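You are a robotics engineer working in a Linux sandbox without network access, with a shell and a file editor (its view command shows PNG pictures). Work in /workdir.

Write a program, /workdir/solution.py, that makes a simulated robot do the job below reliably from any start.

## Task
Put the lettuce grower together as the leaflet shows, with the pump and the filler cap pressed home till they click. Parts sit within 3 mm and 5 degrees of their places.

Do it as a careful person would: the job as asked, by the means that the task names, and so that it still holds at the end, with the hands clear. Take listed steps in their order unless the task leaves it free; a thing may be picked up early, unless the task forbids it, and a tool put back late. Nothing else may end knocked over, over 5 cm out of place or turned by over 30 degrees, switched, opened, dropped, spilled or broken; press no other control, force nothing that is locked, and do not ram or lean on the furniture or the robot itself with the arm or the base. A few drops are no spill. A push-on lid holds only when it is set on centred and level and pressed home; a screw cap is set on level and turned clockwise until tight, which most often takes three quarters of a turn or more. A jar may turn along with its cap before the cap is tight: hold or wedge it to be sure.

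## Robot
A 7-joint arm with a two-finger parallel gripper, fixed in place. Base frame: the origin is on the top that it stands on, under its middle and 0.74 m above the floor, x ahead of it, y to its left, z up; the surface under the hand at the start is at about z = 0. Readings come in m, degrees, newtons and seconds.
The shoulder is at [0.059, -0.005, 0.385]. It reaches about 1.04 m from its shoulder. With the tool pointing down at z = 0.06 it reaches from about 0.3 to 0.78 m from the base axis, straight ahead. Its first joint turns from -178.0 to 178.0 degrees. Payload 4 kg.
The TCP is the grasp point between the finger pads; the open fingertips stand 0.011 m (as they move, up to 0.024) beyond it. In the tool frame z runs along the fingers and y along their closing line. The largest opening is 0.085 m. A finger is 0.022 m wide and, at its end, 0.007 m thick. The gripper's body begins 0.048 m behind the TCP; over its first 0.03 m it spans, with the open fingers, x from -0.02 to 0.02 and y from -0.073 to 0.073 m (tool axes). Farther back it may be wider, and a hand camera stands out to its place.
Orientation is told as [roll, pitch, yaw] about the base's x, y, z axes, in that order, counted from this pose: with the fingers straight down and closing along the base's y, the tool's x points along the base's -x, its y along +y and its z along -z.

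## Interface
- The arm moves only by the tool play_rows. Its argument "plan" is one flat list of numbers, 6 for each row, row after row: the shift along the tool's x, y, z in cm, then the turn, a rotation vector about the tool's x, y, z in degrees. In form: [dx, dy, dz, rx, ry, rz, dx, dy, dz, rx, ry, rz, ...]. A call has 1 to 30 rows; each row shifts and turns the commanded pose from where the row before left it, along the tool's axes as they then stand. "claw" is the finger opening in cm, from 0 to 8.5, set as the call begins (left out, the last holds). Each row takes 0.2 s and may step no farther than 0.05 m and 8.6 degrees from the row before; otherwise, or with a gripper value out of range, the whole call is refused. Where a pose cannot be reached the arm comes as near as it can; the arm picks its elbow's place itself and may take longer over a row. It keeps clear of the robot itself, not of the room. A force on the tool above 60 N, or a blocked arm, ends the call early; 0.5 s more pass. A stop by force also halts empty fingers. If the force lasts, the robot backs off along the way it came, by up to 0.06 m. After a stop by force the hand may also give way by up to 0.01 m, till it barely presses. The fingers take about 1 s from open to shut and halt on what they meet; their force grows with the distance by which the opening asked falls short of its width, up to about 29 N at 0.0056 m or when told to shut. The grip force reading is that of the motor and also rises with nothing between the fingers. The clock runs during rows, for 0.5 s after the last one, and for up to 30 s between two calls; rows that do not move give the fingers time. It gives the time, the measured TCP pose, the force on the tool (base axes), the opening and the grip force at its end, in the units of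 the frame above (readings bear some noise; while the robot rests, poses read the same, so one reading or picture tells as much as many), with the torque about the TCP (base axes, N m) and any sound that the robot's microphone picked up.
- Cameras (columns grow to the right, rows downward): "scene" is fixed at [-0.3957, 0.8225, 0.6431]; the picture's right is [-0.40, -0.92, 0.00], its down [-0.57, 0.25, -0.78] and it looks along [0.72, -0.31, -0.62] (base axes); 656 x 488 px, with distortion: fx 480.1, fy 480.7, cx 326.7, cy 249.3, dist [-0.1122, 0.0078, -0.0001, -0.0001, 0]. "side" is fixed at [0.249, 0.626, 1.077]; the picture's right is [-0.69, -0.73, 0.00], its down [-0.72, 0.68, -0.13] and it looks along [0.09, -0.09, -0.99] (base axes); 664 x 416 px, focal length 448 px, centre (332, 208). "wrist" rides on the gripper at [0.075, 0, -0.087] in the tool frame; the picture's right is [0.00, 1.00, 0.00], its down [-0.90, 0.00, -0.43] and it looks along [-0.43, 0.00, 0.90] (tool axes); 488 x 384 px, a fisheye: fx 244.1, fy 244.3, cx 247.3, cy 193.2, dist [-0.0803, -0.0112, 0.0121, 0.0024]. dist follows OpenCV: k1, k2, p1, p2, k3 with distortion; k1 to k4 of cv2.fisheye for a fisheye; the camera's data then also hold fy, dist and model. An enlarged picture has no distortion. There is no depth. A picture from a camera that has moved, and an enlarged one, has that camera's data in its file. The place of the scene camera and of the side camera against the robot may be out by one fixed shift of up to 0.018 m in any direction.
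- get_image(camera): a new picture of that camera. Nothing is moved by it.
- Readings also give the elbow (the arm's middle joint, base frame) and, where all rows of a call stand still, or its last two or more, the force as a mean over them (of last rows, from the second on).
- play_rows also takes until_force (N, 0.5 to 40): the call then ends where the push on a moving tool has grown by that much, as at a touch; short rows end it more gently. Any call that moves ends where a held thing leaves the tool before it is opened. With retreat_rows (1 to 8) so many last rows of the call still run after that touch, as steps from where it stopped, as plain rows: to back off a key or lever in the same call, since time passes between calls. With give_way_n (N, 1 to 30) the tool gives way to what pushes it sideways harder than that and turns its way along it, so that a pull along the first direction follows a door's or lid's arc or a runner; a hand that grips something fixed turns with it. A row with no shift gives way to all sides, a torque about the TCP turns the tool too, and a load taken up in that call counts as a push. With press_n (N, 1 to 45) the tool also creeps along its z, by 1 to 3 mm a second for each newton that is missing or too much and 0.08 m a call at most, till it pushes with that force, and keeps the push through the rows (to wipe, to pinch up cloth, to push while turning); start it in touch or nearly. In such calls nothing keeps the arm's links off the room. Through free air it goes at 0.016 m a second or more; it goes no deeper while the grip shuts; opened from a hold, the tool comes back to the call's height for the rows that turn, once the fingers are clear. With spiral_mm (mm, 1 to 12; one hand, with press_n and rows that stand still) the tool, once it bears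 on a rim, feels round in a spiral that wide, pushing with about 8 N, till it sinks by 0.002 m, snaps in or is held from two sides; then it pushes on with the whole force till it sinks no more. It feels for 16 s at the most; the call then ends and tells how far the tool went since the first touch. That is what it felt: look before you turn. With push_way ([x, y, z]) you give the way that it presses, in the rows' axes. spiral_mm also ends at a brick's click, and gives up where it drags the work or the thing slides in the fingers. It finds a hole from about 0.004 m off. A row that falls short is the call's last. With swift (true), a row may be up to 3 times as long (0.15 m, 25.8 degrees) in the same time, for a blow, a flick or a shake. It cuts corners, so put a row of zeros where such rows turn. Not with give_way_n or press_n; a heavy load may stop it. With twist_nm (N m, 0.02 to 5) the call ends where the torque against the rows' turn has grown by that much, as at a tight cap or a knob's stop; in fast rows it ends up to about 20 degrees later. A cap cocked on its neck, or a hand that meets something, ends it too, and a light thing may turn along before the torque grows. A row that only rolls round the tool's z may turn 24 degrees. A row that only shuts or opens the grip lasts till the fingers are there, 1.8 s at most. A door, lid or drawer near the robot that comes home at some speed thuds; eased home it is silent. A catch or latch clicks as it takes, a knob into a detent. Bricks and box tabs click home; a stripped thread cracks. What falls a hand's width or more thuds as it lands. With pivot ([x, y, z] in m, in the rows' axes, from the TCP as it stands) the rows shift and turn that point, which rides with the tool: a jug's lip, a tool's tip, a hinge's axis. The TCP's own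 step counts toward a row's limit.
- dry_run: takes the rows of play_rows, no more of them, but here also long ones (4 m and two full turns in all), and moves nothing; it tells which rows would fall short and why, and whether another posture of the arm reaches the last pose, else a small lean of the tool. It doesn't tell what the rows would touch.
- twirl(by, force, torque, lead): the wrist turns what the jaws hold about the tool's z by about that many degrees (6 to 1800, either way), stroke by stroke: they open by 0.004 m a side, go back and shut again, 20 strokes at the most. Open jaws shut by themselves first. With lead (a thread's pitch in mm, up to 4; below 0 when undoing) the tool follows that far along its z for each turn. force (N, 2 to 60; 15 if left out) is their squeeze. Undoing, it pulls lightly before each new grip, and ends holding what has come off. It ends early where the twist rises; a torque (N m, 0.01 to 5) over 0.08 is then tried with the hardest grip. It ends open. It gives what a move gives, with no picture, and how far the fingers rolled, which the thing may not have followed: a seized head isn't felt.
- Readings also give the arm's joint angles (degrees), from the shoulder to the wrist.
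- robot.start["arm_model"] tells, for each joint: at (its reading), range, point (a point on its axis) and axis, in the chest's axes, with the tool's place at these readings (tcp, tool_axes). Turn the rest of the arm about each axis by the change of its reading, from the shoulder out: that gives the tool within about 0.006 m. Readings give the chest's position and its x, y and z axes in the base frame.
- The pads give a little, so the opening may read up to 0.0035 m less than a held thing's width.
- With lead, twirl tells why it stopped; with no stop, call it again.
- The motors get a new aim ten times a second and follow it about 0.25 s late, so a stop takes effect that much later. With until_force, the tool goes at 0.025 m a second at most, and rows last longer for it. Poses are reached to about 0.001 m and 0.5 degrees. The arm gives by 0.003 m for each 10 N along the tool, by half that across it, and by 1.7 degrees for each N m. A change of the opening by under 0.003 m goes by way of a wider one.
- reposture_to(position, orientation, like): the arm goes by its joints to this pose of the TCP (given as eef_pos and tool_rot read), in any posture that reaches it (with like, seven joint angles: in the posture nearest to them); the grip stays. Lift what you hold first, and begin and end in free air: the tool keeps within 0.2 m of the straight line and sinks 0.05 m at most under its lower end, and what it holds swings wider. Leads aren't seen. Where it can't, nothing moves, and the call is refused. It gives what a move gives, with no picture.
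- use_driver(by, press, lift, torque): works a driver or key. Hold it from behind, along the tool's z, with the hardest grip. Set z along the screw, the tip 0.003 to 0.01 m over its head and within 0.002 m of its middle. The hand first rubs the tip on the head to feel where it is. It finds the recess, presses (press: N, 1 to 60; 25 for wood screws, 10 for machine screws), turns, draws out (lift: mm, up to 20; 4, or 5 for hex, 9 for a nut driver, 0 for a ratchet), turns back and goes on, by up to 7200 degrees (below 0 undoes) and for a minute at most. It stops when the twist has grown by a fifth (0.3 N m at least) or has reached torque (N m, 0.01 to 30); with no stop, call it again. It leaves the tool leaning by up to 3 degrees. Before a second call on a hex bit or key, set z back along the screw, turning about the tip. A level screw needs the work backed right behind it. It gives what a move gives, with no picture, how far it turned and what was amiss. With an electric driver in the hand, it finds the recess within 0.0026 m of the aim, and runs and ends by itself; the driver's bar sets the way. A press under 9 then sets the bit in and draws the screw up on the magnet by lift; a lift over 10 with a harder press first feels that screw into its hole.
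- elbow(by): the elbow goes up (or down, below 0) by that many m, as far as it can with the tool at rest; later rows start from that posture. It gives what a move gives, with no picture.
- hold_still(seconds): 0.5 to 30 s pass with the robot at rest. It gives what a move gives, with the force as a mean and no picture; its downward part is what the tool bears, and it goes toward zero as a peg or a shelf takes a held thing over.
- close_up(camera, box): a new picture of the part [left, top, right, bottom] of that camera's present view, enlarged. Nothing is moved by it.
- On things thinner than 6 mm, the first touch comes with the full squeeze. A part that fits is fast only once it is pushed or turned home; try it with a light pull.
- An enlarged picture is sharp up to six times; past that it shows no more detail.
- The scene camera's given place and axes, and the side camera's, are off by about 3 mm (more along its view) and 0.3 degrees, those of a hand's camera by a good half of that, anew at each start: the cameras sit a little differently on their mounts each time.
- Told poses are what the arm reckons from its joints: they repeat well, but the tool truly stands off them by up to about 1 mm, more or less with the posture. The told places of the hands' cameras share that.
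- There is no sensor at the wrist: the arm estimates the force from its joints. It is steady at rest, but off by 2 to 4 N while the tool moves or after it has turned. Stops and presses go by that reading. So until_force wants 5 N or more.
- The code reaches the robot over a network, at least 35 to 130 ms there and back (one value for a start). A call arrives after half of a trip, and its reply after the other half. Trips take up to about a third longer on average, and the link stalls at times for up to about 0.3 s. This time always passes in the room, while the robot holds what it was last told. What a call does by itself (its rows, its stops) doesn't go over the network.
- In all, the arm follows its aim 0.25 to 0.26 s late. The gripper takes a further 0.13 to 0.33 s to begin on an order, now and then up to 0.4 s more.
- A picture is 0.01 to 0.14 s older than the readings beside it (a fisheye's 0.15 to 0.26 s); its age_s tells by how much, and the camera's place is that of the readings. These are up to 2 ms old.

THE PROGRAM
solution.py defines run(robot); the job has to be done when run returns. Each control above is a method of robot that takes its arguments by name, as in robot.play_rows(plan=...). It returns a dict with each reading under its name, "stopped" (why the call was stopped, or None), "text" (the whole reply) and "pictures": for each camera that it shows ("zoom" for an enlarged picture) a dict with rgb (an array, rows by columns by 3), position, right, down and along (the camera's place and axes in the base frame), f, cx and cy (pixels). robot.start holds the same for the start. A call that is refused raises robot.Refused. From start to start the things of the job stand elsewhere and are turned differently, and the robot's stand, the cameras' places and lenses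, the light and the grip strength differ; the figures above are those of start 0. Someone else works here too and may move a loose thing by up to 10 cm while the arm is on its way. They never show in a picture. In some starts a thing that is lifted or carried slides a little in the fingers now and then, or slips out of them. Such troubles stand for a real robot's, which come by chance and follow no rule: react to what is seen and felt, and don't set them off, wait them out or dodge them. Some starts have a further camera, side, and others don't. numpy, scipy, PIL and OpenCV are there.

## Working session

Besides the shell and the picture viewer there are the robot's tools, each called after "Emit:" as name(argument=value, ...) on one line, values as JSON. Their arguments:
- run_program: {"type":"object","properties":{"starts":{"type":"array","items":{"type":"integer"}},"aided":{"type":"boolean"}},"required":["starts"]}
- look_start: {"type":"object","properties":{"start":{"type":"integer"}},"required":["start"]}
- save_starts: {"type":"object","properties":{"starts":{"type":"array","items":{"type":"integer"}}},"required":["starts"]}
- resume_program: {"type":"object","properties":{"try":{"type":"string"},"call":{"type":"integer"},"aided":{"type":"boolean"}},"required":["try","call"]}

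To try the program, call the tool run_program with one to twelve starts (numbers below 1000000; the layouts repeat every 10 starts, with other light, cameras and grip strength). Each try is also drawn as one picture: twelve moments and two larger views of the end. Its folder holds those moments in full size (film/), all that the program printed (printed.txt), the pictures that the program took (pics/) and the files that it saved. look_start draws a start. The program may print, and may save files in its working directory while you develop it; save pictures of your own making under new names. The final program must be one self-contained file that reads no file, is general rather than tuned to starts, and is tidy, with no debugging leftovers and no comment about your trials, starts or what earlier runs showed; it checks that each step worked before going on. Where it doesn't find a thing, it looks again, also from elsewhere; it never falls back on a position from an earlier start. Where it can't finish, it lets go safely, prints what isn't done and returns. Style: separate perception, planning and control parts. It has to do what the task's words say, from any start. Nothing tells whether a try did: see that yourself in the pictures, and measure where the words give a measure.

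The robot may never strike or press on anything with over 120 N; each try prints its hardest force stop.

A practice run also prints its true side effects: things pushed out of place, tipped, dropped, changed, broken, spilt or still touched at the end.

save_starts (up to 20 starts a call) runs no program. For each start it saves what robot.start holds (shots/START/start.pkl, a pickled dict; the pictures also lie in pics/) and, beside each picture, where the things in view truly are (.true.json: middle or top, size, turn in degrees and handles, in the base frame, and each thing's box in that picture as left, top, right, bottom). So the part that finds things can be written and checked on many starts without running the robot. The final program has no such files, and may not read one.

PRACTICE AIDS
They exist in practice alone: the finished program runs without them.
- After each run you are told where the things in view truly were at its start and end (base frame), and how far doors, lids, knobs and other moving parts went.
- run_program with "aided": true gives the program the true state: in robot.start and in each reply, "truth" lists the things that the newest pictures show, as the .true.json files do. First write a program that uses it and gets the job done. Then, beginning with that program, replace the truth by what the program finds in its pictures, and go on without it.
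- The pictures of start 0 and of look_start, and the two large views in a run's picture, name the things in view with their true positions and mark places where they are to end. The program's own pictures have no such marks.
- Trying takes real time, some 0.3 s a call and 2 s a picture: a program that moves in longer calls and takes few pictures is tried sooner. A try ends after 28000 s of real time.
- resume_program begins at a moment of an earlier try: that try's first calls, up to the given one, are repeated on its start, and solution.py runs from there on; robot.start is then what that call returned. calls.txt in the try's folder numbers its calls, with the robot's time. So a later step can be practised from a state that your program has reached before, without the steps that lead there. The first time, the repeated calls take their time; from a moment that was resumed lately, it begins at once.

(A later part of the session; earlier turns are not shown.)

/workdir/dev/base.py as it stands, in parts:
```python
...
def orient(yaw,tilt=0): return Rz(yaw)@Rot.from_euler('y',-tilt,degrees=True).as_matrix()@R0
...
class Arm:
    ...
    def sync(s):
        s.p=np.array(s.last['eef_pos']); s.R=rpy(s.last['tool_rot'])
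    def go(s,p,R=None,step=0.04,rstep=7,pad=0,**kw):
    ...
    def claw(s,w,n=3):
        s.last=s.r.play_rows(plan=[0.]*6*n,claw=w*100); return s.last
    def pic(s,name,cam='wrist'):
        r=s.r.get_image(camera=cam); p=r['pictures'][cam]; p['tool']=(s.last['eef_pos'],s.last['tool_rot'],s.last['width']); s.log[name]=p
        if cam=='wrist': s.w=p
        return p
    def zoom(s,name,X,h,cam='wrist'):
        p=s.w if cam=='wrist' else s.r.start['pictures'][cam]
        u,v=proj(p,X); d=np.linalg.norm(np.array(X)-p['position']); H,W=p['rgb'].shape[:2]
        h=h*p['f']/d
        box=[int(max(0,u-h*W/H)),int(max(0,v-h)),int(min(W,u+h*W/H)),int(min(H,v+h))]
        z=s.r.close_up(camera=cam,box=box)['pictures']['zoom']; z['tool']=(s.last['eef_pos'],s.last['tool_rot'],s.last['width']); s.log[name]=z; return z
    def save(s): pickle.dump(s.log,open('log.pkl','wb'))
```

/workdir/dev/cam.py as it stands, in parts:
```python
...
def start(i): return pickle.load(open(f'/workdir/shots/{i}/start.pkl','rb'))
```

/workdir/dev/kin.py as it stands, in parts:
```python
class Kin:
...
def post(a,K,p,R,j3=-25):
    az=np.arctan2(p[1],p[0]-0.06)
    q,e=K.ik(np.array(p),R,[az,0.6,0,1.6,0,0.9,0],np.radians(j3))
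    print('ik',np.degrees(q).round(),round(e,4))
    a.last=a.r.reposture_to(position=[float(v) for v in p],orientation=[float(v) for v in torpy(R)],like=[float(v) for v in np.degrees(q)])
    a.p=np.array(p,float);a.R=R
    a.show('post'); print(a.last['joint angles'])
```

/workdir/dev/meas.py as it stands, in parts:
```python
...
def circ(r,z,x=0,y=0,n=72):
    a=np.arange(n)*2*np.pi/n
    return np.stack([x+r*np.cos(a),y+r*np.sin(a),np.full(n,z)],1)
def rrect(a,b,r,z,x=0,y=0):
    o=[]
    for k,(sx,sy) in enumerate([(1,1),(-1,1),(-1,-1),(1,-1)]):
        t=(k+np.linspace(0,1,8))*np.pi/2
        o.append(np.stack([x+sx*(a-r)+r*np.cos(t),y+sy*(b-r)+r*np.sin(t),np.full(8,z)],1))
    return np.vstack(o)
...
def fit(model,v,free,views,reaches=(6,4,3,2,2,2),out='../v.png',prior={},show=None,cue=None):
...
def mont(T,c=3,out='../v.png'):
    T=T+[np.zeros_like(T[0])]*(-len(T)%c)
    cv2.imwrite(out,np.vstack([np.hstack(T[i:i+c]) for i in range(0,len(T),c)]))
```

View /workdir/v.png

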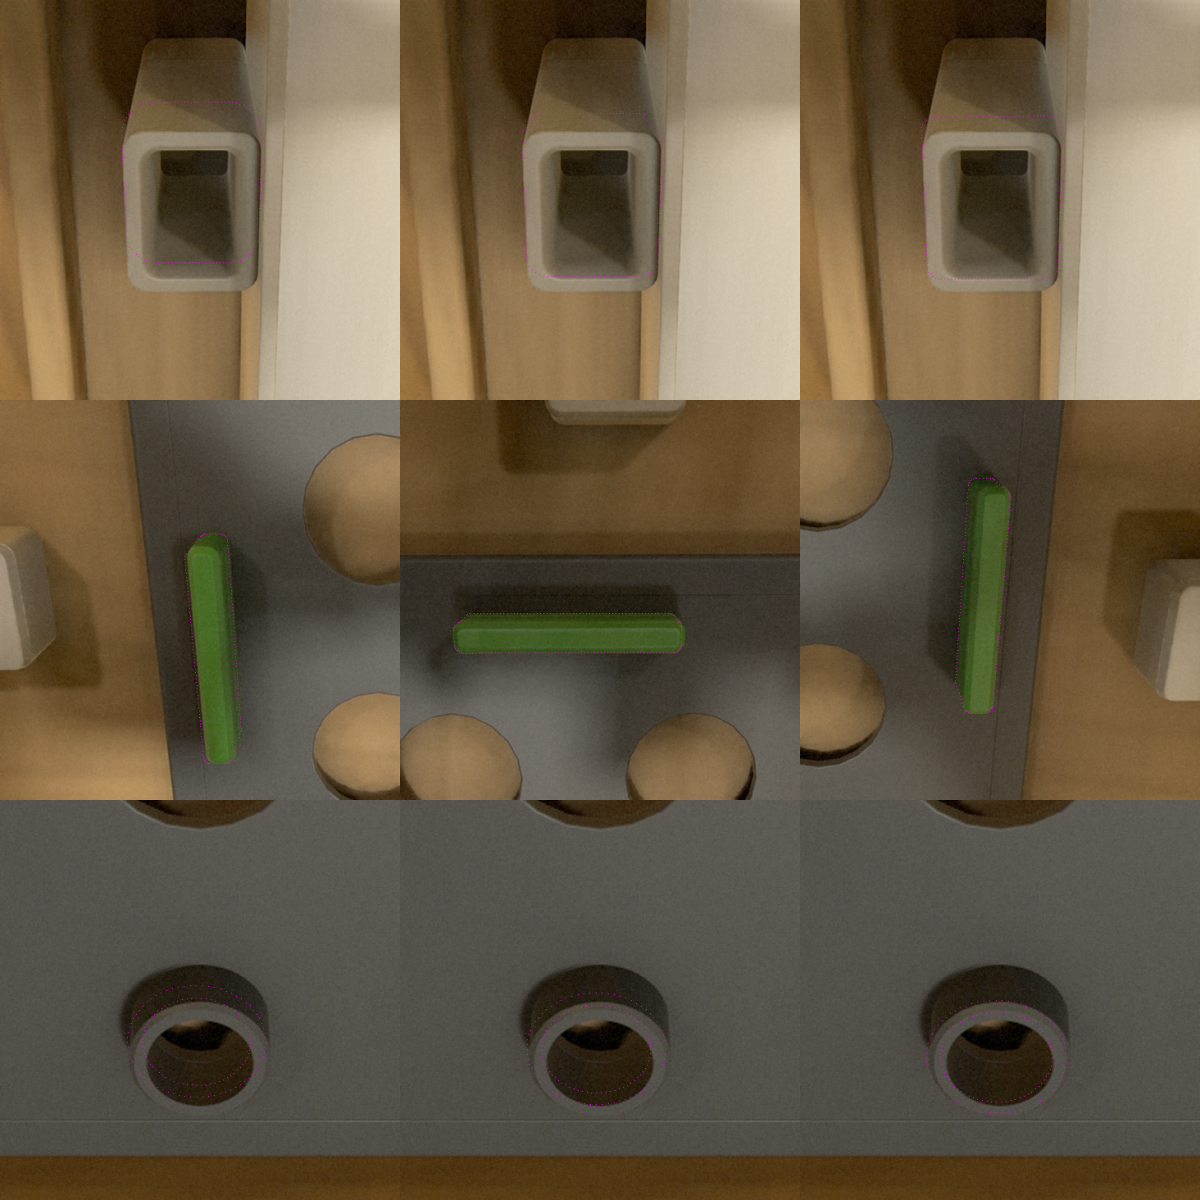

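```bash
cd /workdir/dev; cat > m2.py <<'EOF'
from meas import *
a=pickle.load(open('../runs/005_start0/log.pkl','rb'))
sel=lambda pre,suf='':[p for k,p in a.items() if k.startswith(pre) and (k.endswith(suf) if suf else '_' not in k)]
cam=pickle.load(open('cam0.pkl','rb'));T=[]
so=lambda v:[rrect(v['a'],v['b'],v['r'],v['h'])]
v,t=fit(so,dict(cam,x=322,y=333,yaw=0,a=17,b=13,r=4,h=82),'x y a b r h',sel('socket','_z')[1:],reaches=(8,4,3,2,2)); T+=t[:1]
V=np.vstack
print('pump');v,t=fit(lambda v:[V([circ(v['R'],12),circ(v['R'],v['h']),circ(v['r'],v['h2'])]),circ(v['n'],v['hn'])],dict(cam,x=217,y=548,R=20,h=44,r=17,h2=48,n=5,hn=60),'x y R h n hn',sel('pump','_z'),reaches=(8,6,4,3,2,2)); T+=t[:2]
print('cap');v,t=fit(lambda v:[V([circ(v['R'],12),circ(v['R'],v['h'])]),circ(v['R'],v['h'])],dict(cam,x=297,y=548,R=17.4,h=27),'x y R h',sel('cap','_z'),reaches=(8,6,4,3,2,2)); T+=t[:1]
print('dome');v,t=fit(lambda v:[V([circ(v['R'],12),circ(v['R2'],v['h'])]),circ(v['r'],v['h2'])],dict(cam,x=402,y=553,R=24,R2=24,h=48,r=21,h2=50),'x y R R2 h r h2',sel('dome','_z'),reaches=(8,6,4,3,2,2)); T+=t[:2]
print('pod');v,t=fit(lambda v:[V([circ(v['r'],12),circ(v['R'],v['h']),circ(v['R'],v['h2'])])],dict(cam,x=517,y=443,R=15,r=9.5,h=74,h2=62),'x y R r h h2',sel('pod','_z'),reaches=(8,6,4,3,2,2)); T+=t[:2]
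print('basket');v,t=fit(lambda v:[V([circ(v['F'],v['hf']),circ(v['R'],v['h'])]),circ(v['R'],v['h']),circ(v['r'],v['h'])],dict(cam,x=522,y=353,F=24,hf=56,R=20,r=17,h=67),'x y F hf R r h',sel('basket','_z'),reaches=(8,6,4,3,2,2)); T+=t[:2]
print('hood');v,t=fit(lambda v:[V([rrect(v['a'],v['b'],v['r'],v['h']-3),rrect(v['a'],v['b'],v['r'],12),rrect(v['a']-3,v['b']-3,v['r']-3,v['h'])])],dict(cam,x=-93.5,y=453,yaw=-90,a=115,b=25,r=12,h=36),'x y a b r',sel('hood'),cue={0:[0,0,1]}); T+=t[:1]
v,t=fit(lambda v:[rrect(v['a'],v['b'],v['r'],v['h'])],dict(cam,x=-18,y=453,yaw=-90,a=16,b=12,r=3,h=36),'x y a b r h',sel('hood','_n'),cue={0:[1,1,1]},reaches=(8,6,4,3,2,2)); T+=t[1:2]
mont([cv2.resize(t[70:430,64:424],(360,360),interpolation=cv2.INTER_AREA) for t in T],4)
EOF
python3 m2.py
```

```text
x=321.74(0.02) y=332.97(0.02) a=16.93(0.02) b=12.93(0.02) r=4.05(0.15) h=83.21(0.06) med 0.23 313
pump
x=216.84(0.02) y=547.85(0.02) R=19.41(0.03) h=44.82(0.09) n=5.05(0.02) hn=60.65(0.06) med 0.91 626
cap
x=296.99(0.02) y=547.88(0.01) R=17.07(0.01) h=28.08(0.04) med 0.45 843
dome
x=401.94(0.02) y=552.77(0.02) R=23.57(0.03) R2=23.60(0.04) h=45.68(0.12) r=21.96(0.02) h2=49.17(0.05) med 0.69 925
pod
x=517.30(0.03) y=443.27(0.03) R=14.77(0.03) r=9.47(0.05) h=73.95(0.12) h2=60.69(0.70) med 0.73 317
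basket
x=522.16(0.02) y=353.00(0.03) F=24.31(0.03) hf=54.68(0.11) R=19.92(0.02) r=17.27(0.04) h=66.51(0.06) med 0.76 807
hood
x=-92.41(0.08) y=452.71(0.19) a=114.43(0.26) b=24.59(0.09) r=12.11(0.75) med 0.25 366
x=-17.66(0.02) y=452.98(0.02) a=15.97(0.03) b=12.00(0.02) r=3.02(0.12) h=36.56(0.06) med 0.2 383
```

View /workdir/v.png

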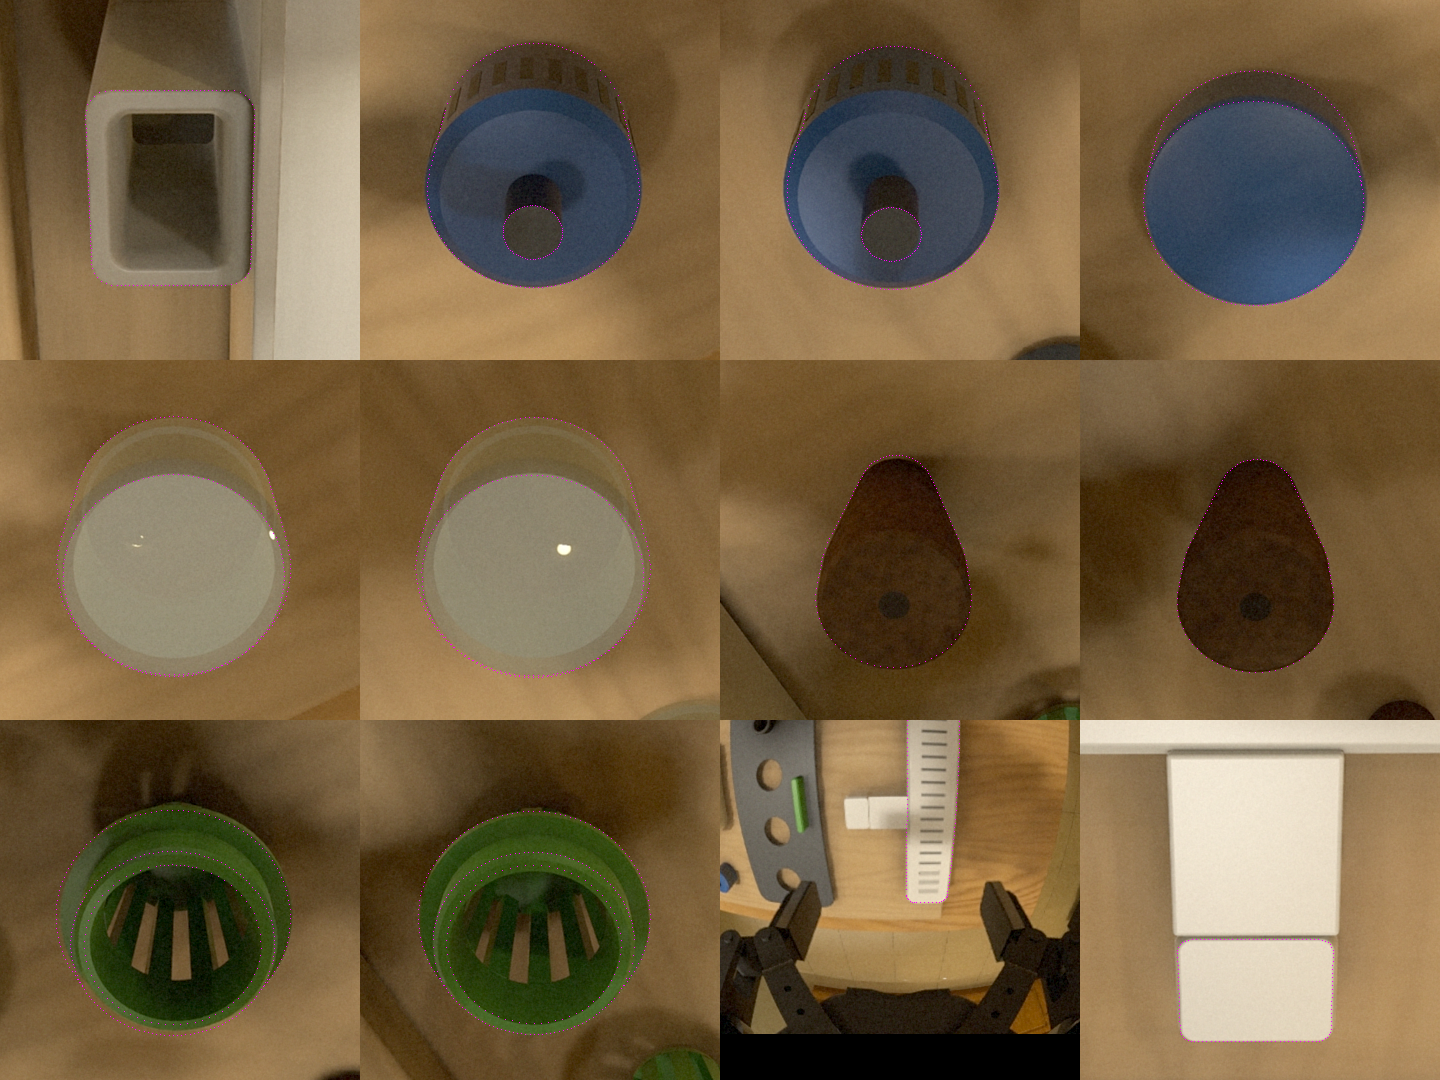

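```bash
cd /workdir
cat > dev/e3.py <<'EOF'
def run(robot):
    a=Arm(robot);K=Kin(robot.start)
    T={}
    for t in robot.start['truth']: T.setdefault(t['name'],[]).append(np.array(t['centre']))
    tank=T['grower tank'][0]+[0,0.013,0]
    def P(X,z): return np.array([X[0],X[1],z])
    def tk(x,y,z): return np.array([tank[0]-x,tank[1]-y,z])
    def fine(p,R=None,**kw):
        a.go(p,R,pad=2,**kw); a.sync(); a.go(p,R if R is not None else RR[0],pad=1)
    RR=[orient(0)]
    def snd():
        for l in a.last['text'].split('\n'):
            if 'sound' in l or 'felt' in l or 'stop' in l: print('   >>',l)
    def show(t): a.show(t); snd()
    def pick(name,p,R,w,lift,cz):
        RR[0]=R
        a.go(P(a.p,max(a.p[2],lift))); a.go(P(p,lift),R,claw=min(8.5,w*100+2.4))
        fine(p+[0,0,0.05],R); a.pic(name+'_pre'); a.zoom(name+'_prez',p+[0,0,-cz],0.04)
        a.go(p,R,step=0.015,pad=1); a.claw(0,1); show(name+' grip'); a.pic(name+'_grip'); a.zoom(name+'_gripz',p+[0,0,-cz],0.04)
    def place(name,p,R,w,lift,cz,above=0.03,press=0,extra=0.004):
        RR[0]=R
        a.go(P(a.p,lift)); a.go(P(p,lift),R); fine(p+[0,0,above],R); show(name+' over')
        a.pic(name+'_held'); a.zoom(name+'_heldz',a.p+[0,0,-cz],0.045)
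        a.go(p-[0,0,extra],R,step=0.002,until_force=6); show(name+' touch')
        a.last=robot.hold_still(seconds=0.5); show(name+' still')
        if press:
            for f in (10,20,30,40):
                a.last=robot.play_rows(plan=[0.]*6*8,press_n=f); a.sync(); show(f'{name} press {f}')
                if 'click' in a.last['text']: break
            a.go(a.p+[0,0,0.002]); show('relax')
        a.claw(w+0.008,2); a.go(a.p+[0,0,0.06],step=0.02,pad=1); show(name+' left'); a.pic(name+'_done'); a.zoom(name+'_donez',p+[0,0,-cz],0.045)
        print([ (t['name'],t['centre'],t['foot_top_z'],t['yaw'],t['tilt']) for t in robot.get_image(camera='side')['truth'] if name[:3] in t['name']])
    a.go([0.36,0.42,0.33],orient(0))
    post(a,K,[tank[0],tank[1],0.25],orient(0),-20)
    R=orient(0)
    pick('pump',P(T['water pump'][0],0.012+0.040),R,0.04,0.17,0.015)
    place('pump',tk(0.098,0,0.015+0.040),R,0.04,0.17,0.015,press=1)
    d=T['grow deck'][0]
    pick('deck',P(d+[-0.043,-0.007,0],0.012+0.012+0.024),orient(90),0.008,0.17,0.015)
    a.go(a.p+[0,0,0.008],step=0.004); a.go(a.p+[0,0.07,0],step=0.02)
    place('deck',tk(0.007,-0.043,0.084+0.036),R,0.008,0.17,0.015,above=0.02)
    pick('cap',P(T['filler cap'][0],0.012+0.026),R,0.035,0.18,0.015)
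    place('cap',tk(0.105,0,0.094+0.026),R,0.035,0.18,0.015,press=1)
    a.save()
EOF
cat dev/base.py dev/kin.py dev/e3.py > solution.py
```

```text
(no output)
```

Emit:
run_program(starts=[0], aided=true)

```text
start 0: the program ran to its end; ended at 96 s after 83 calls; force stops 0; side effects: none; picture: runs/006_start0/film.png
truly, at the start (base frame, m): grow deck middle [0.088, 0.448, 0.027], turned -90.0 degrees; net basket middle [0.522, 0.353, 0.04], turned -180.0 degrees; seed pod middle [0.517, 0.443, 0.043], turned -180.0 degrees; clear dome middle [0.402, 0.553, 0.031], turned -180.0 degrees; net basket middle [0.602, 0.353, 0.04], turned -180.0 degrees; seed pod middle [0.597, 0.443, 0.043], turned -180.0 degrees; clear dome middle [0.487, 0.553, 0.031], turned -180.0 degrees; net basket middle [0.682, 0.353, 0.04], turned -180.0 degrees; seed pod middle [0.677, 0.443, 0.043], turned -180.0 degrees; clear dome middle [0.572, 0.553, 0.031], turned -180.0 degrees; lamp post middle [0.687, 0.553, 0.122], turned -180.0 degrees; lamp hood middle [-0.062, 0.453, 0.024], turned -90.0 degrees; water pump middle [0.217, 0.548, 0.036], turned -180.0 degrees; filler cap middle [0.297, 0.548, 0.02], turned -180.0 degrees; grower leaflet middle [0.371, 0.114, 0.133], turned -169.0 degrees; grower tank middle [0.322, 0.395, 0.051], turned -180.0 degrees
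truly, at the end (base frame, m): grow deck middle [0.075, 0.535, 0.027], turned -89.0 degrees; net basket middle [0.522, 0.353, 0.04], turned -180.0 degrees; seed pod middle [0.517, 0.443, 0.043], turned -180.0 degrees; clear dome middle [0.402, 0.553, 0.031], turned -180.0 degrees; net basket middle [0.602, 0.353, 0.04], turned -180.0 degrees; seed pod middle [0.597, 0.443, 0.043], turned -180.0 degrees; clear dome middle [0.487, 0.553, 0.031], turned -180.0 degrees; net basket middle [0.682, 0.353, 0.04], turned -180.0 degrees; seed pod middle [0.677, 0.443, 0.043], turned -180.0 degrees; clear dome middle [0.572, 0.553, 0.031], turned -180.0 degrees; lamp post middle [0.687, 0.553, 0.122], turned -180.0 degrees; lamp hood middle [-0.062, 0.453, 0.024], turned -90.0 degrees; water pump middle [0.224, 0.409, 0.044], turned 180.0 degrees; filler cap middle [0.216, 0.409, 0.062], turned -180.0 degrees; grower tank middle [0.322, 0.396, 0.051], turned 180.0 degrees; grower board middle [0.312, 0.453, 0.019], turned -180.0 degrees
399 28.6  
pump press 20 t 28.7 [0.2233, 0.4083, 0.0605] [0.0, 0.0, 0.0] err [0. 0. 0.] F [-2.2, -5.9, 19.1] w 0.0399 29.0  
pump press 30 t 30.8 [0.2239, 0.4082, 0.0566] [-0.1, -0.1, 0.0] err [0. 0. 0.] F [-2.5, -6.7, 26.7] w 0.0399 29.1  
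pump press 40 t 33.0 [0.2245, 0.4085, 0.0503] [-0.1, -0.2, -0.1] err [0. 0. 0.] F [-3.6, -10.8, 39.6] w 0.0399 28.9  
relax t 33.7 [0.2249, 0.4086, 0.0503] [0.0, -0.1, 0.0] err [ 0.4  0.1 -2. ] F [-2.3, -9.7, 35.9] w 0.0399 28.2  
pump left t 37.4 [0.2246, 0.4088, 0.0946] [0.0, -0.1, 0.0] err [  0.1   0.3 -17.7] F [0.2, -0.2, -1.8] w 0.0476 0.1  
[('water pump', [0.224, 0.409, 0.044], [0.02, 0.068], -180.0, 0)]
deck grip t 47.6 [0.0448, 0.4425, 0.0499] [0.1, -0.1, 90.1] err [-0.2  1.5  1.9] F [0.6, 3.8, 4.7] w 0.0269 16.3  
deck over t 56.6 [0.3155, 0.4507, 0.1405] [-0.1, -0.2, 0.0] err [ 0.5 -0.3  0.5] F [-1.4, 0.5, -1.6] w 0.0 22.7  
deck touch t 59.7 [0.3163, 0.4506, 0.1153] [-0.2, -0.1, 0.0] err [ 1.3 -0.4 -0.7] F [0.7, -0.5, 1.8] w 0.0 22.6  
deck still t 60.7 [0.3163, 0.4508, 0.1158] [-0.1, -0.2, 0.0] err [ 1.3 -0.2 -0.2] F [0.9, -0.8, 1.6] w 0.0 22.7  
deck left t 63.4 [0.3151, 0.451, 0.1765] [-0.1, -0.2, -0.5] err [0.1 0.  0.5] F [1.5, -1.4, 0.0] w 0.0161 0.1  
[('grow deck', [0.075, 0.535, 0.027], [0.012, 0.042], -89.0, 0)]
cap grip t 72.0 [0.2972, 0.5478, 0.0376] [0.0, -0.1, -0.2] err [ 0.2 -0.2 -0.4] F [1.9, -0.6, 0.9] w 0.0347 29.0  
cap over t 77.2 [0.2166, 0.4089, 0.15] [0.0, -0.1, 0.3] err [-0.4  0.9  0. ] F [1.4, 0.4, 1.3] w 0.0347 28.9  
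cap touch t 81.3 [0.2169, 0.4091, 0.1162] [0.0, -0.1, 0.3] err [-0.1  1.1  0.2] F [-1.1, -2.5, 1.0] w 0.0347 28.8  
cap still t 82.4 [0.2171, 0.4091, 0.1165] [0.0, -0.1, 0.3] err [0.1 1.1 0.5] F [-1.1, -2.3, 0.9] w 0.0347 28.5  
cap press 10 t 84.5 [0.2171, 0.4091, 0.0918] [0.0, -0.1, 0.3] err [0. 0. 0.] F [-0.8, -1.7, 0.8] w 0.0347 28.4  
cap press 20 t 86.7 [0.2171, 0.4095, 0.0772] [0.1, -0.3, 0.3] err [0. 0. 0.] F [0.1, -5.0, 16.5] w 0.0347 28.6  
cap press 30 t 88.9 [0.2174, 0.4101, 0.0759] [-0.3, -0.5, 0.3] err [0. 0. 0.] F [-1.3, -7.2, 30.3] w 0.0347 29.2  
cap press 40 t 91.0 [0.2173, 0.4099, 0.0754] [-0.6, -0.7, 0.3] err [0. 0. 0.] F [-2.3, -8.7, 39.2] w 0.0353 28.5  
relax t 91.8 [0.2169, 0.4091, 0.0747] [-0.5, -0.5, 0.2] err [-0.4 -0.8 -2.7] F [-2.2, -8.5, 35.3] w 0.0347 29.3  
cap left t 95.6 [0.2177, 0.4081, 0.1192] [-0.2, 0.0, 0.2] err [  0.4  -1.8 -18.2] F [-0.4, -0.3, -0.2] w 0.0427 0.0  
[('filler cap', [0.216, 0.409, 0.062], [0.05, 0.075], -180.0, 15)]
```

```bash
cd /workdir; head -14 runs/006_start0/printed.txt; cd dev; cat > mv.py <<'EOF'
import sys,pickle,cv2,numpy as np
a=pickle.load(open(f'/workdir/runs/{sys.argv[1]}/log.pkl','rb')); N=sys.argv[3:]; c=int(sys.argv[2]); s=min(488,1400//c)
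def g(n):
    im=a[n]['rgb'][...,::-1]; im=np.clip((im/255.)**0.75*255,0,255).astype(np.uint8)
    k=s/max(im.shape[:2]); im=cv2.resize(im,None,fx=k,fy=k,interpolation=cv2.INTER_AREA)
    im=cv2.copyMakeBorder(im,0,s-im.shape[0],0,s-im.shape[1],0); cv2.putText(im,n,(3,14),0,0.5,(255,255,0)); return im
T=[g(n) for n in N]; T+=[np.zeros_like(T[0])]*(-len(T)%c)
cv2.imwrite('/workdir/v.png',np.vstack([np.hstack(T[i:i+c]) for i in range(0,len(T),c)]))
EOF
python3 mv.py 006_start0 4 pump_grip pump_gripz pump_heldz pump_donez deck_pre deck_grip deck_gripz cap_heldz
```

```text
ik [ 44.  34. -20.  92.  13.  56. 111.] 0.0
post t 5.2 [0.3224, 0.4076, 0.2505] [0.0, 0.0, 0.0] err [ 0.4 -0.4  0.5] F [-0.9, 1.1, -0.2] w 0.0851 0.1  
[44.3, 34.4, -20.0, 91.6, 13.5, 56.4, 111.4]
pump grip t 14.4 [0.2164, 0.5475, 0.0522] [0.0, 0.0, 0.0] err [-0.6 -0.5  0.2] F [-0.6, -0.2, 0.7] w 0.0399 29.0  
pump over t 19.7 [0.2243, 0.4087, 0.0851] [-0.1, 0.0, 0.0] err [0.3 0.7 0.1] F [-0.7, 0.3, -0.4] w 0.0399 28.7  
pump touch t 23.3 [0.2232, 0.4081, 0.0606] [0.1, 0.0, 0.0] err [0. 0. 0.] F [0.2, 0.4, 1.2] w 0.0399 28.9 stopped in row 15: the force on the tool changed by as much as was asked; the commanded pose now lies on the row's line, as far along as the tool got 
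   >> stopped in row 15: the force on the tool changed by as much as was asked; the commanded pose now lies on the row's line, as far along as the tool got
pump still t 24.4 [0.2232, 0.4081, 0.0606] [0.0, 0.0, 0.0] err [0. 0. 0.] F [-0.4, -1.6, 1.7] w 0.0399 28.9  
pump press 10 t 26.5 [0.2233, 0.4082, 0.0605] [0.0, 0.0, 0.0] err [0. 0. 0.] F [-1.2, -3.2, 8.1] w 0.0399 28.6  
pump press 20 t 28.7 [0.2233, 0.4083, 0.0605] [0.0, 0.0, 0.0] err [0. 0. 0.] F [-2.2, -5.9, 19.1] w 0.0399 29.0  
pump press 30 t 30.8 [0.2239, 0.4082, 0.0566] [-0.1, -0.1, 0.0] err [0. 0. 0.] F [-2.5, -6.7, 26.7] w 0.0399 29.1  
pump press 40 t 33.0 [0.2245, 0.4085, 0.0503] [-0.1, -0.2, -0.1] err [0. 0. 0.] F [-3.6, -10.8, 39.6] w 0.0399 28.9  
relax t 33.7 [0.2249, 0.4086, 0.0503] [0.0, -0.1, 0.0] err [ 0.4  0.1 -2. ] F [-2.3, -9.7, 35.9] w 0.0399 28.2  
pump left t 37.4 [0.2246, 0.4088, 0.0946] [0.0, -0.1, 0.0] err [  0.1   0.3 -17.7] F [0.2, -0.2, -1.8] w 0.0476 0.1  
```

View /workdir/v.png

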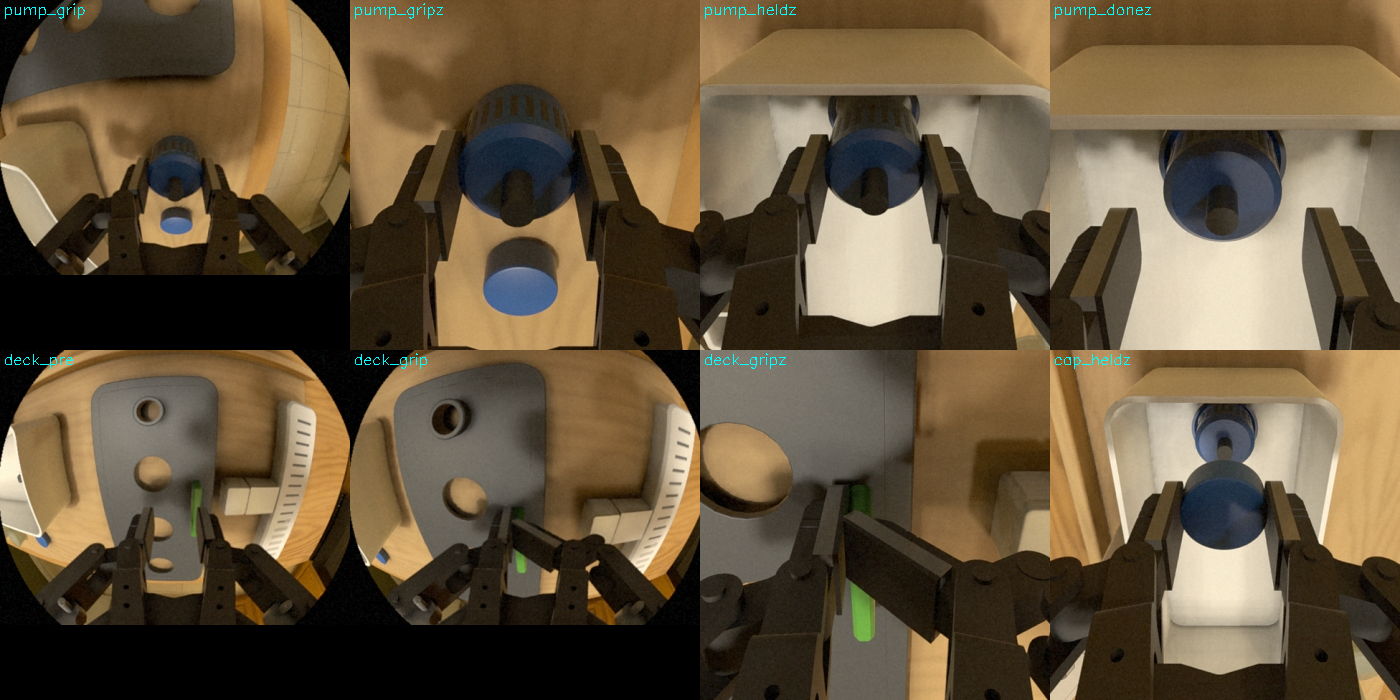

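```bash
cd /workdir
cat > dev/e3.py <<'EOF'
def run(robot):
    a=Arm(robot);K=Kin(robot.start)
    def truth(name,near=None):
        L=[t for t in robot.get_image(camera='side')['truth']+robot.get_image(camera='wrist')['truth'] if name in t['name']]
        if near is not None: L.sort(key=lambda t:np.linalg.norm(np.array(t['centre'][:2])-near[:2]))
        return L[0]
    T={}
    for t in robot.start['truth']: T.setdefault(t['name'],[]).append(np.array(t['centre']))
    tank=T['grower tank'][0]+[0,0.013,0]
    def P(X,z): return np.array([X[0],X[1],z])
    def tk(x,y,z): return np.array([tank[0]-x,tank[1]-y,z])
    def fine(p,R,**kw):
        a.go(p,R,pad=2,**kw); a.sync(); a.go(p,R,pad=1)
    def show(t):
        l=a.last
        print(t,l['eef_pos'],'F',l['contact_force'],'w',l['width'],(l['stopped'] or '')[:20],{k:v for k,v in l.items() if 'sound' in k or 'heard' in k})
    def say(name,near=None):
        t=truth(name,near); print('  TRUE',t['name'],t['centre'],t['foot_top_z'],t['yaw'],t['tilt'])
    def pick(name,c,off,z,R,w,lift,cz):
        p=P(c+off,z)
        a.go(P(a.p,max(a.p[2],lift))); a.go(P(p,lift),R,claw=min(8.5,w*100+2.4))
        for i in range(2):
            fine(p+[0,0,0.05],R); c2=np.array(truth(name,c)['centre'])
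            if np.linalg.norm(c2-c)<0.002: break
            print('moved',name,c2-c); c=c2; p=P(c+off,z)
        a.pic(name+'_pre'); a.zoom(name+'_prez',p+[0,0,-cz],0.04)
        a.go(p,R,step=0.015,pad=1); a.claw(0,1); show(name+' grip'); a.pic(name+'_grip'); a.zoom(name+'_gripz',p+[0,0,-cz],0.04)
    def place(name,p,R,w,lift,cz,above=0.03,extra=0.004,f=6):
        a.go(P(a.p,lift)); a.go(P(p,lift),R); fine(p+[0,0,above],R)
        a.pic(name+'_held'); a.zoom(name+'_heldz',a.p+[0,0,-cz],0.045); say(name,p)
        a.go(p-[0,0,extra],R,step=0.002,until_force=f); show(name+' touch')
        a.claw(w+0.008,2); a.go(a.p+[0,0,0.06],step=0.02,pad=1); a.sync(); a.pic(name+'_done'); a.zoom(name+'_donez',p+[0,0,-cz],0.045)
        say(name,p)
    def press(name,p,R):
        a.claw(0,1); fine(p+[0,0,0.024+0.006],R)
        a.go(p+[0,0,0.020],R,step=0.002,until_force=6); show('top')
        for f in (10,15,20,25,30,35,40,45):
            a.last=robot.play_rows(plan=[0.]*6*5,press_n=f); a.sync(); show(f'{name} press {f}')
            if 'click' in a.last['text']: print(a.last['text']); break
        a.go(a.p+[0,0,0.06],pad=2); a.sync(); say(name)
    a.go([0.36,0.42,0.33],orient(0))
    post(a,K,[tank[0],tank[1],0.25],orient(0),-20)
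    R=orient(0); Z=np.zeros(3)
    pick('pump',T['water pump'][0],Z,0.012+0.040,R,0.04,0.17,0.015)
    place('pump',tk(0.098,0,0.02+0.040),R,0.04,0.17,0.015)
    press('pump',tk(0.098,0,0.068),R)
    pick('deck',T['grow deck'][0],np.array([-0.043,-0.007,0]),0.012+0.012+0.024,orient(90),0.008,0.17,0.015)
    a.go(a.p+[0,0,0.008],step=0.004); a.go(a.p+[0,0.07,0],step=0.02)
    place('deck',tk(0.007,-0.043,0.084+0.036),R,0.008,0.17,0.015,above=0.02)
    pick('cap',T['filler cap'][0],Z,0.012+0.026,R,0.035,0.18,0.015)
    place('cap',tk(0.105,0,0.094+0.026),R,0.035,0.18,0.015)
    press('cap',tk(0.105,0,0.116),R)
    a.save()
EOF
cat dev/base.py dev/kin.py dev/e3.py > solution.py
```

```text
(no output)
```

Emit:
run_program(starts=[0], aided=true)

```text
start 0: the program ran to its end; ended at 110 s after 115 calls; force stops 0; side effects: none; picture: runs/007_start0/film.png
truly, at the start (base frame, m): grow deck middle [0.088, 0.448, 0.027], turned -90.0 degrees; net basket middle [0.522, 0.353, 0.04], turned -180.0 degrees; seed pod middle [0.517, 0.443, 0.043], turned -180.0 degrees; clear dome middle [0.402, 0.553, 0.031], turned -180.0 degrees; net basket middle [0.602, 0.353, 0.04], turned -180.0 degrees; seed pod middle [0.597, 0.443, 0.043], turned -180.0 degrees; clear dome middle [0.487, 0.553, 0.031], turned -180.0 degrees; net basket middle [0.682, 0.353, 0.04], turned -180.0 degrees; seed pod middle [0.677, 0.443, 0.043], turned -180.0 degrees; clear dome middle [0.572, 0.553, 0.031], turned -180.0 degrees; lamp post middle [0.687, 0.553, 0.122], turned -180.0 degrees; lamp hood middle [-0.062, 0.453, 0.024], turned -90.0 degrees; water pump middle [0.217, 0.548, 0.036], turned -180.0 degrees; filler cap middle [0.297, 0.548, 0.02], turned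 -180.0 degrees; grower leaflet middle [0.371, 0.114, 0.133], turned -169.0 degrees; grower tank middle [0.322, 0.395, 0.051], turned -180.0 degrees
truly, at the end (base frame, m): grow deck middle [0.322, 0.409, 0.097], turned 180.0 degrees; net basket middle [0.522, 0.353, 0.04], turned -180.0 degrees; seed pod middle [0.517, 0.443, 0.043], turned -180.0 degrees; clear dome middle [0.402, 0.553, 0.031], turned -180.0 degrees; net basket middle [0.602, 0.353, 0.04], turned -180.0 degrees; seed pod middle [0.597, 0.443, 0.043], turned -180.0 degrees; clear dome middle [0.487, 0.553, 0.031], turned -180.0 degrees; net basket middle [0.682, 0.353, 0.04], turned -180.0 degrees; seed pod middle [0.677, 0.443, 0.043], turned -180.0 degrees; clear dome middle [0.572, 0.553, 0.031], turned -180.0 degrees; lamp post middle [0.687, 0.553, 0.122], turned -180.0 degrees; lamp hood middle [-0.062, 0.453, 0.024], turned -90.0 degrees; filler cap middle [0.217, 0.41, 0.102], turned -180.0 degrees; grower tank middle [0.322, 0.396, 0.051], turned 180.0 degrees; grower board middle [0.312, 0.453, 0.019], turned -180.0 degrees; grower leaflet middle [0.371, 0.114, 0.133], turned -169.0 degrees
ik [ 44.  34. -20.  92.  13.  56. 111.] 0.0
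post t 5.2 [0.3219, 0.4084, 0.2504] [0.1, 0.0, 0.0] err [-0.1  0.4  0.4] F [-0.9, 1.0, -0.2] w 0.0851 0.1  
[44.4, 34.4, -20.1, 91.7, 13.5, 56.2, 111.3]
pump grip [0.2166, 0.548, 0.0523] F [-0.9, -0.6, 1.9] w 0.0399  {}
  TRUE water pump [0.225, 0.409, 0.074] [0.05, 0.098] -180.0 0
pump touch [0.2238, 0.4078, 0.0606] F [0.5, 0.0, 1.4] w 0.0399 stopped in row 17: t {'heard': 'snap'}
  TRUE water pump [0.224, 0.408, 0.044] [0.02, 0.068] -180.0 0
top [0.2231, 0.4083, 0.092] F [0.3, 0.4, 0.8] w 0.0 stopped in row 5: th {}
pump press 10 [0.223, 0.4084, 0.092] F [-0.6, -2.0, 9.2] w 0.0  {}
pump press 15 [0.223, 0.4085, 0.092] F [-1.0, -3.1, 13.5] w 0.0  {}
pump press 20 [0.223, 0.4086, 0.0919] F [-1.8, -4.8, 19.8] w 0.0  {}
pump press 25 [0.223, 0.4087, 0.0919] F [-2.4, -6.1, 24.3] w 0.0  {}
pump press 30 [0.223, 0.4088, 0.0919] F [-2.4, -6.4, 29.9] w 0.0  {}
pump press 35 [0.2233, 0.4088, 0.0918] F [-4.5, -7.1, 34.3] w 0.0  {}
pump press 40 [0.2234, 0.409, 0.0917] F [-5.0, -8.4, 38.6] w 0.0  {}
pump press 45 [0.2235, 0.4092, 0.0917] F [-5.5, -9.6, 45.1] w 0.0  {}
  TRUE water pump [0.224, 0.409, 0.044] [0.02, 0.068] -180.0 0
deck grip [0.0458, 0.4417, 0.0484] F [1.9, 4.0, 4.2] w 0.008  {}
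  TRUE grow deck [0.321, 0.408, 0.118] [0.103, 0.133] -180.0 0
deck touch [0.3152, 0.4516, 0.1184] F [0.5, 0.3, -0.1] w 0.008 stopped in row 12: t {}
  TRUE grow deck [0.322, 0.409, 0.097] [0.082, 0.112] 180.0 0
cap grip [0.2965, 0.5488, 0.0385] F [0.2, 1.7, 0.7] w 0.0347  {}
  TRUE filler cap [0.218, 0.409, 0.131] [0.123, 0.14] -179.0 1
cap touch [0.2168, 0.4083, 0.122] F [2.1, 0.0, 0.7] w 0.0347 stopped in row 17: t {}
  TRUE filler cap [0.217, 0.409, 0.104] [0.096, 0.112] -180.0 0
top [0.2171, 0.4073, 0.1353] F [0.1, 0.5, 1.4] w 0.0  {}
cap press 10 [0.2172, 0.4079, 0.1339] F [-0.8, -2.3, 9.5] w 0.0  {'heard': 'snap'}
cap press 15 [0.2172, 0.408, 0.1338] F [-1.4, -3.6, 14.1] w 0.0  {}
cap press 20 [0.2172, 0.408, 0.1336] F [-2.0, -5.2, 20.2] w 0.0  {}
cap press 25 [0.2172, 0.4081, 0.1336] F [-2.7, -7.0, 26.9] w 0.0  {}
cap press 30 [0.2173, 0.4082, 0.1335] F [-2.0, -6.1, 28.3] w 0.0  {}
cap press 35 [0.2173, 0.4083, 0.1334] F [-2.6, -8.4, 36.9] w 0.0  {}
cap press 40 [0.2174, 0.4084, 0.1333] F [-3.2, -8.9, 39.0] w 0.0  {}
cap press 45 [0.2175, 0.4085, 0.1333] F [-3.6, -10.4, 45.1] w 0.0  {}
  TRUE filler cap [0.217, 0.41, 0.102] [0.094, 0.11] -180.0 0
```

```bash
cd /workdir
python3 - <<'EOF'
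s=open('/workdir/dev/e3.py').read()
i=s.index("    a.go([0.36,0.42,0.33]")
s=s[:i]
s=s.replace("""    for t in robot.start['truth']: T.setdefault(t['name'],[]).append(np.array(t['centre']))
    tank=T['grower tank'][0]+[0,0.013,0]
""","""    tank=np.array([0.322,0.409,0])
""").replace("K=Kin(robot.start)","pass")
s+='''    R=orient(0); Z=np.zeros(3); A=np.array
    H=[42,-28,-98]
    for i,x in enumerate((0.522,0.602,0.682)):
        t=[0,0,12][i]; Rt=orient(0,t)
        pick('basket',A([x,0.353,0.04]),-Rt[:,2]*0.022*A([1,1,0]),0.012+0.0665+t*0.0001,Rt,0.04,0.19,0.025)
        place('basket',tk(H[i]/1000,0,0.092-0.041+0.0665)-Rt[:,2]*0.022*A([1,1,0]),Rt,0.04,0.19,0.025,above=0.05)
        for k in list(a.log):
            if k.startswith('basket_'): a.log[k.replace('basket_',f'basket{i}_')]=a.log.pop(k)
    for i,x in enumerate((0.517,0.597,0.677)):
        t=[0,0,18][i]; Rt=orient(0,t)
        pick('pod',A([x,0.443,0.043]),-Rt[:,2]*0.02*A([1,1,0]),0.012+0.075,Rt,0.03,0.21,0.035)
        place('pod',tk(H[i]/1000,0,0.092-0.041+0.002+0.075)-Rt[:,2]*0.02*A([1,1,0]),Rt,0.03,0.21,0.035,above=0.06)
        for k in list(a.log):
            if k.startswith('pod_'): a.log[k.replace('pod_',f'pod{i}_')]=a.log.pop(k)
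    for i,x in enumerate((0.402,0.487,0.572)):
        t=[0,0,18][i]; Rt=orient(0,t)
        pick('dome',A([x,0.553,0.031]),-Rt[:,2]*0.01*A([1,1,0]),0.012+0.036,Rt,0.048,0.19,0.017)
        place('dome',tk(H[i]/1000,0,0.094+0.036)-Rt[:,2]*0.01*A([1,1,0]),Rt,0.048,0.19,0.017,above=0.035)
        for k in list(a.log):
            if k.startswith('dome_'): a.log[k.replace('dome_',f'dome{i}_')]=a.log.pop(k)
    a.save()
'''
open('/workdir/dev/e4.py','w').write(s)
EOF
cat dev/base.py dev/kin.py dev/e4.py > solution.py
```

```text
(no output)
```

Emit:
resume_program(try="007_start0", call=115, aided=true)

```text
start 0: the program ran to its end; ended at 321 s after 243 calls; force stops 0; side effects: none; picture: runs/008_start0/film.png
truly, at the start (base frame, m): grow deck middle [0.088, 0.448, 0.027], turned -90.0 degrees; net basket middle [0.522, 0.353, 0.04], turned -180.0 degrees; seed pod middle [0.517, 0.443, 0.043], turned -180.0 degrees; clear dome middle [0.402, 0.553, 0.031], turned -180.0 degrees; net basket middle [0.602, 0.353, 0.04], turned -180.0 degrees; seed pod middle [0.597, 0.443, 0.043], turned -180.0 degrees; clear dome middle [0.487, 0.553, 0.031], turned -180.0 degrees; net basket middle [0.682, 0.353, 0.04], turned -180.0 degrees; seed pod middle [0.677, 0.443, 0.043], turned -180.0 degrees; clear dome middle [0.572, 0.553, 0.031], turned -180.0 degrees; lamp post middle [0.687, 0.553, 0.122], turned -180.0 degrees; lamp hood middle [-0.062, 0.453, 0.024], turned -90.0 degrees; water pump middle [0.217, 0.548, 0.036], turned -180.0 degrees; filler cap middle [0.297, 0.548, 0.02], turned -180.0 degrees; grower leaflet middle [0.371, 0.114, 0.133], turned -169.0 degrees; grower tank middle [0.322, 0.395, 0.051], turned -180.0 degrees
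truly, at the end (base frame, m): grow deck middle [0.322, 0.41, 0.097], turned 180.0 degrees; net basket middle [0.28, 0.409, 0.082], turned 180.0 degrees; seed pod middle [0.279, 0.409, 0.089], turned -180.0 degrees; clear dome middle [0.28, 0.409, 0.116], turned 180.0 degrees; net basket middle [0.351, 0.41, 0.082], turned 180.0 degrees; seed pod middle [0.35, 0.41, 0.089], turned -180.0 degrees; clear dome middle [0.35, 0.41, 0.116], turned 175.0 degrees; net basket middle [0.42, 0.409, 0.082], turned 180.0 degrees; seed pod middle [0.421, 0.41, 0.089], turned 180.0 degrees; clear dome middle [0.42, 0.409, 0.116], turned 179.0 degrees; lamp post middle [0.687, 0.553, 0.122], turned -180.0 degrees; lamp hood middle [-0.062, 0.453, 0.024], turned -90.0 degrees; filler cap middle [0.217, 0.41, 0.102], turned -180.0 degrees; grower tank middle [0.322, 0.396, 0.051], turned 180.0 degrees; grower board middle [0.312, 0.453, 0.019], turned -180.0 degrees; grower leaflet middle [0.371, 0.114, 0.133], turned -169.0 degrees
 grip [0.5223, 0.3532, 0.0787] F [-0.6, 0.7, 1.3] w 0.0399  {}
  TRUE net basket [0.281, 0.409, 0.129] [0.101, 0.156] -180.0 0
basket touch [0.281, 0.4097, 0.121] F [-0.8, 0.9, -0.7] w 0.0399 stopped in row 27: t {}
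  TRUE net basket [0.281, 0.41, 0.082] [0.054, 0.109] -180.0 0
basket grip [0.6022, 0.3526, 0.0786] F [-0.2, 2.3, -0.3] w 0.0399  {}
  TRUE net basket [0.35, 0.409, 0.128] [0.1, 0.155] -180.0 0
basket touch [0.3508, 0.4093, 0.1209] F [0.4, 1.5, 1.2] w 0.0399 stopped in row 26: t {}
  TRUE net basket [0.351, 0.41, 0.082] [0.054, 0.109] 180.0 0
basket grip [0.6778, 0.3531, 0.0803] F [-0.1, 0.7, 1.2] w 0.0399  {}
  TRUE net basket [0.42, 0.409, 0.126] [0.099, 0.154] -180.0 1
basket touch [0.416, 0.4095, 0.1226] F [0.0, 0.0, 2.1] w 0.0399 stopped in row 24: t {}
  TRUE net basket [0.42, 0.41, 0.082] [0.054, 0.109] -180.0 0
pod grip [0.5176, 0.4428, 0.0872] F [-0.7, -0.4, 2.3] w 0.0297  {}
  TRUE seed pod [0.279, 0.41, 0.144] [0.113, 0.175] -179.0 1
pod touch [0.2795, 0.4085, 0.1332] F [0.5, -0.5, 0.2] w 0.0297 stopped in row 30: t {}
  TRUE seed pod [0.278, 0.409, 0.089] [0.058, 0.12] -180.0 0
pod grip [0.5969, 0.4427, 0.0869] F [-0.4, -0.4, 0.5] w 0.0297  {}
  TRUE seed pod [0.35, 0.41, 0.145] [0.114, 0.176] -180.0 1
pod touch [0.3501, 0.4097, 0.133] F [1.7, 0.5, 1.6] w 0.0297 stopped in row 30: t {}
  TRUE seed pod [0.35, 0.41, 0.089] [0.058, 0.12] -180.0 0
pod grip [0.6705, 0.4426, 0.0877] F [0.5, 1.1, -0.2] w 0.0297  {}
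  TRUE seed pod [0.42, 0.41, 0.143] [0.112, 0.175] -180.0 1
pod touch [0.4146, 0.4092, 0.1346] F [-0.2, -0.1, 0.8] w 0.0297 stopped in row 30: t {}
  TRUE seed pod [0.421, 0.411, 0.089] [0.058, 0.12] -180.0 0
dome grip [0.4015, 0.553, 0.0481] F [0.1, 0.2, 1.6] w 0.0476  {}
  TRUE clear dome [0.28, 0.409, 0.147] [0.128, 0.167] -180.0 1
dome touch [0.2807, 0.4083, 0.133] F [-0.7, -0.6, 1.4] w 0.0476 stopped in row 18: t {}
  TRUE clear dome [0.28, 0.409, 0.116] [0.097, 0.135] 180.0 0
dome grip [0.4866, 0.5533, 0.0482] F [-0.2, 0.6, 0.3] w 0.0476  {}
  TRUE clear dome [0.35, 0.41, 0.15] [0.131, 0.169] 175.0 0
dome touch [0.3501, 0.4095, 0.1317] F [0.1, -0.1, 0.1] w 0.0473 stopped in row 20: t {}
  TRUE clear dome [0.35, 0.41, 0.116] [0.097, 0.135] 175.0 0
dome grip [0.5689, 0.5528, 0.0482] F [-0.2, -0.3, -3.2] w 0.0476  {}
  TRUE clear dome [0.421, 0.409, 0.147] [0.128, 0.167] 179.0 0
dome touch [0.4174, 0.4081, 0.1333] F [0.4, 0.0, 0.9] w 0.0476 stopped in row 19: t {}
  TRUE clear dome [0.42, 0.409, 0.116] [0.097, 0.135] 179.0 0
```

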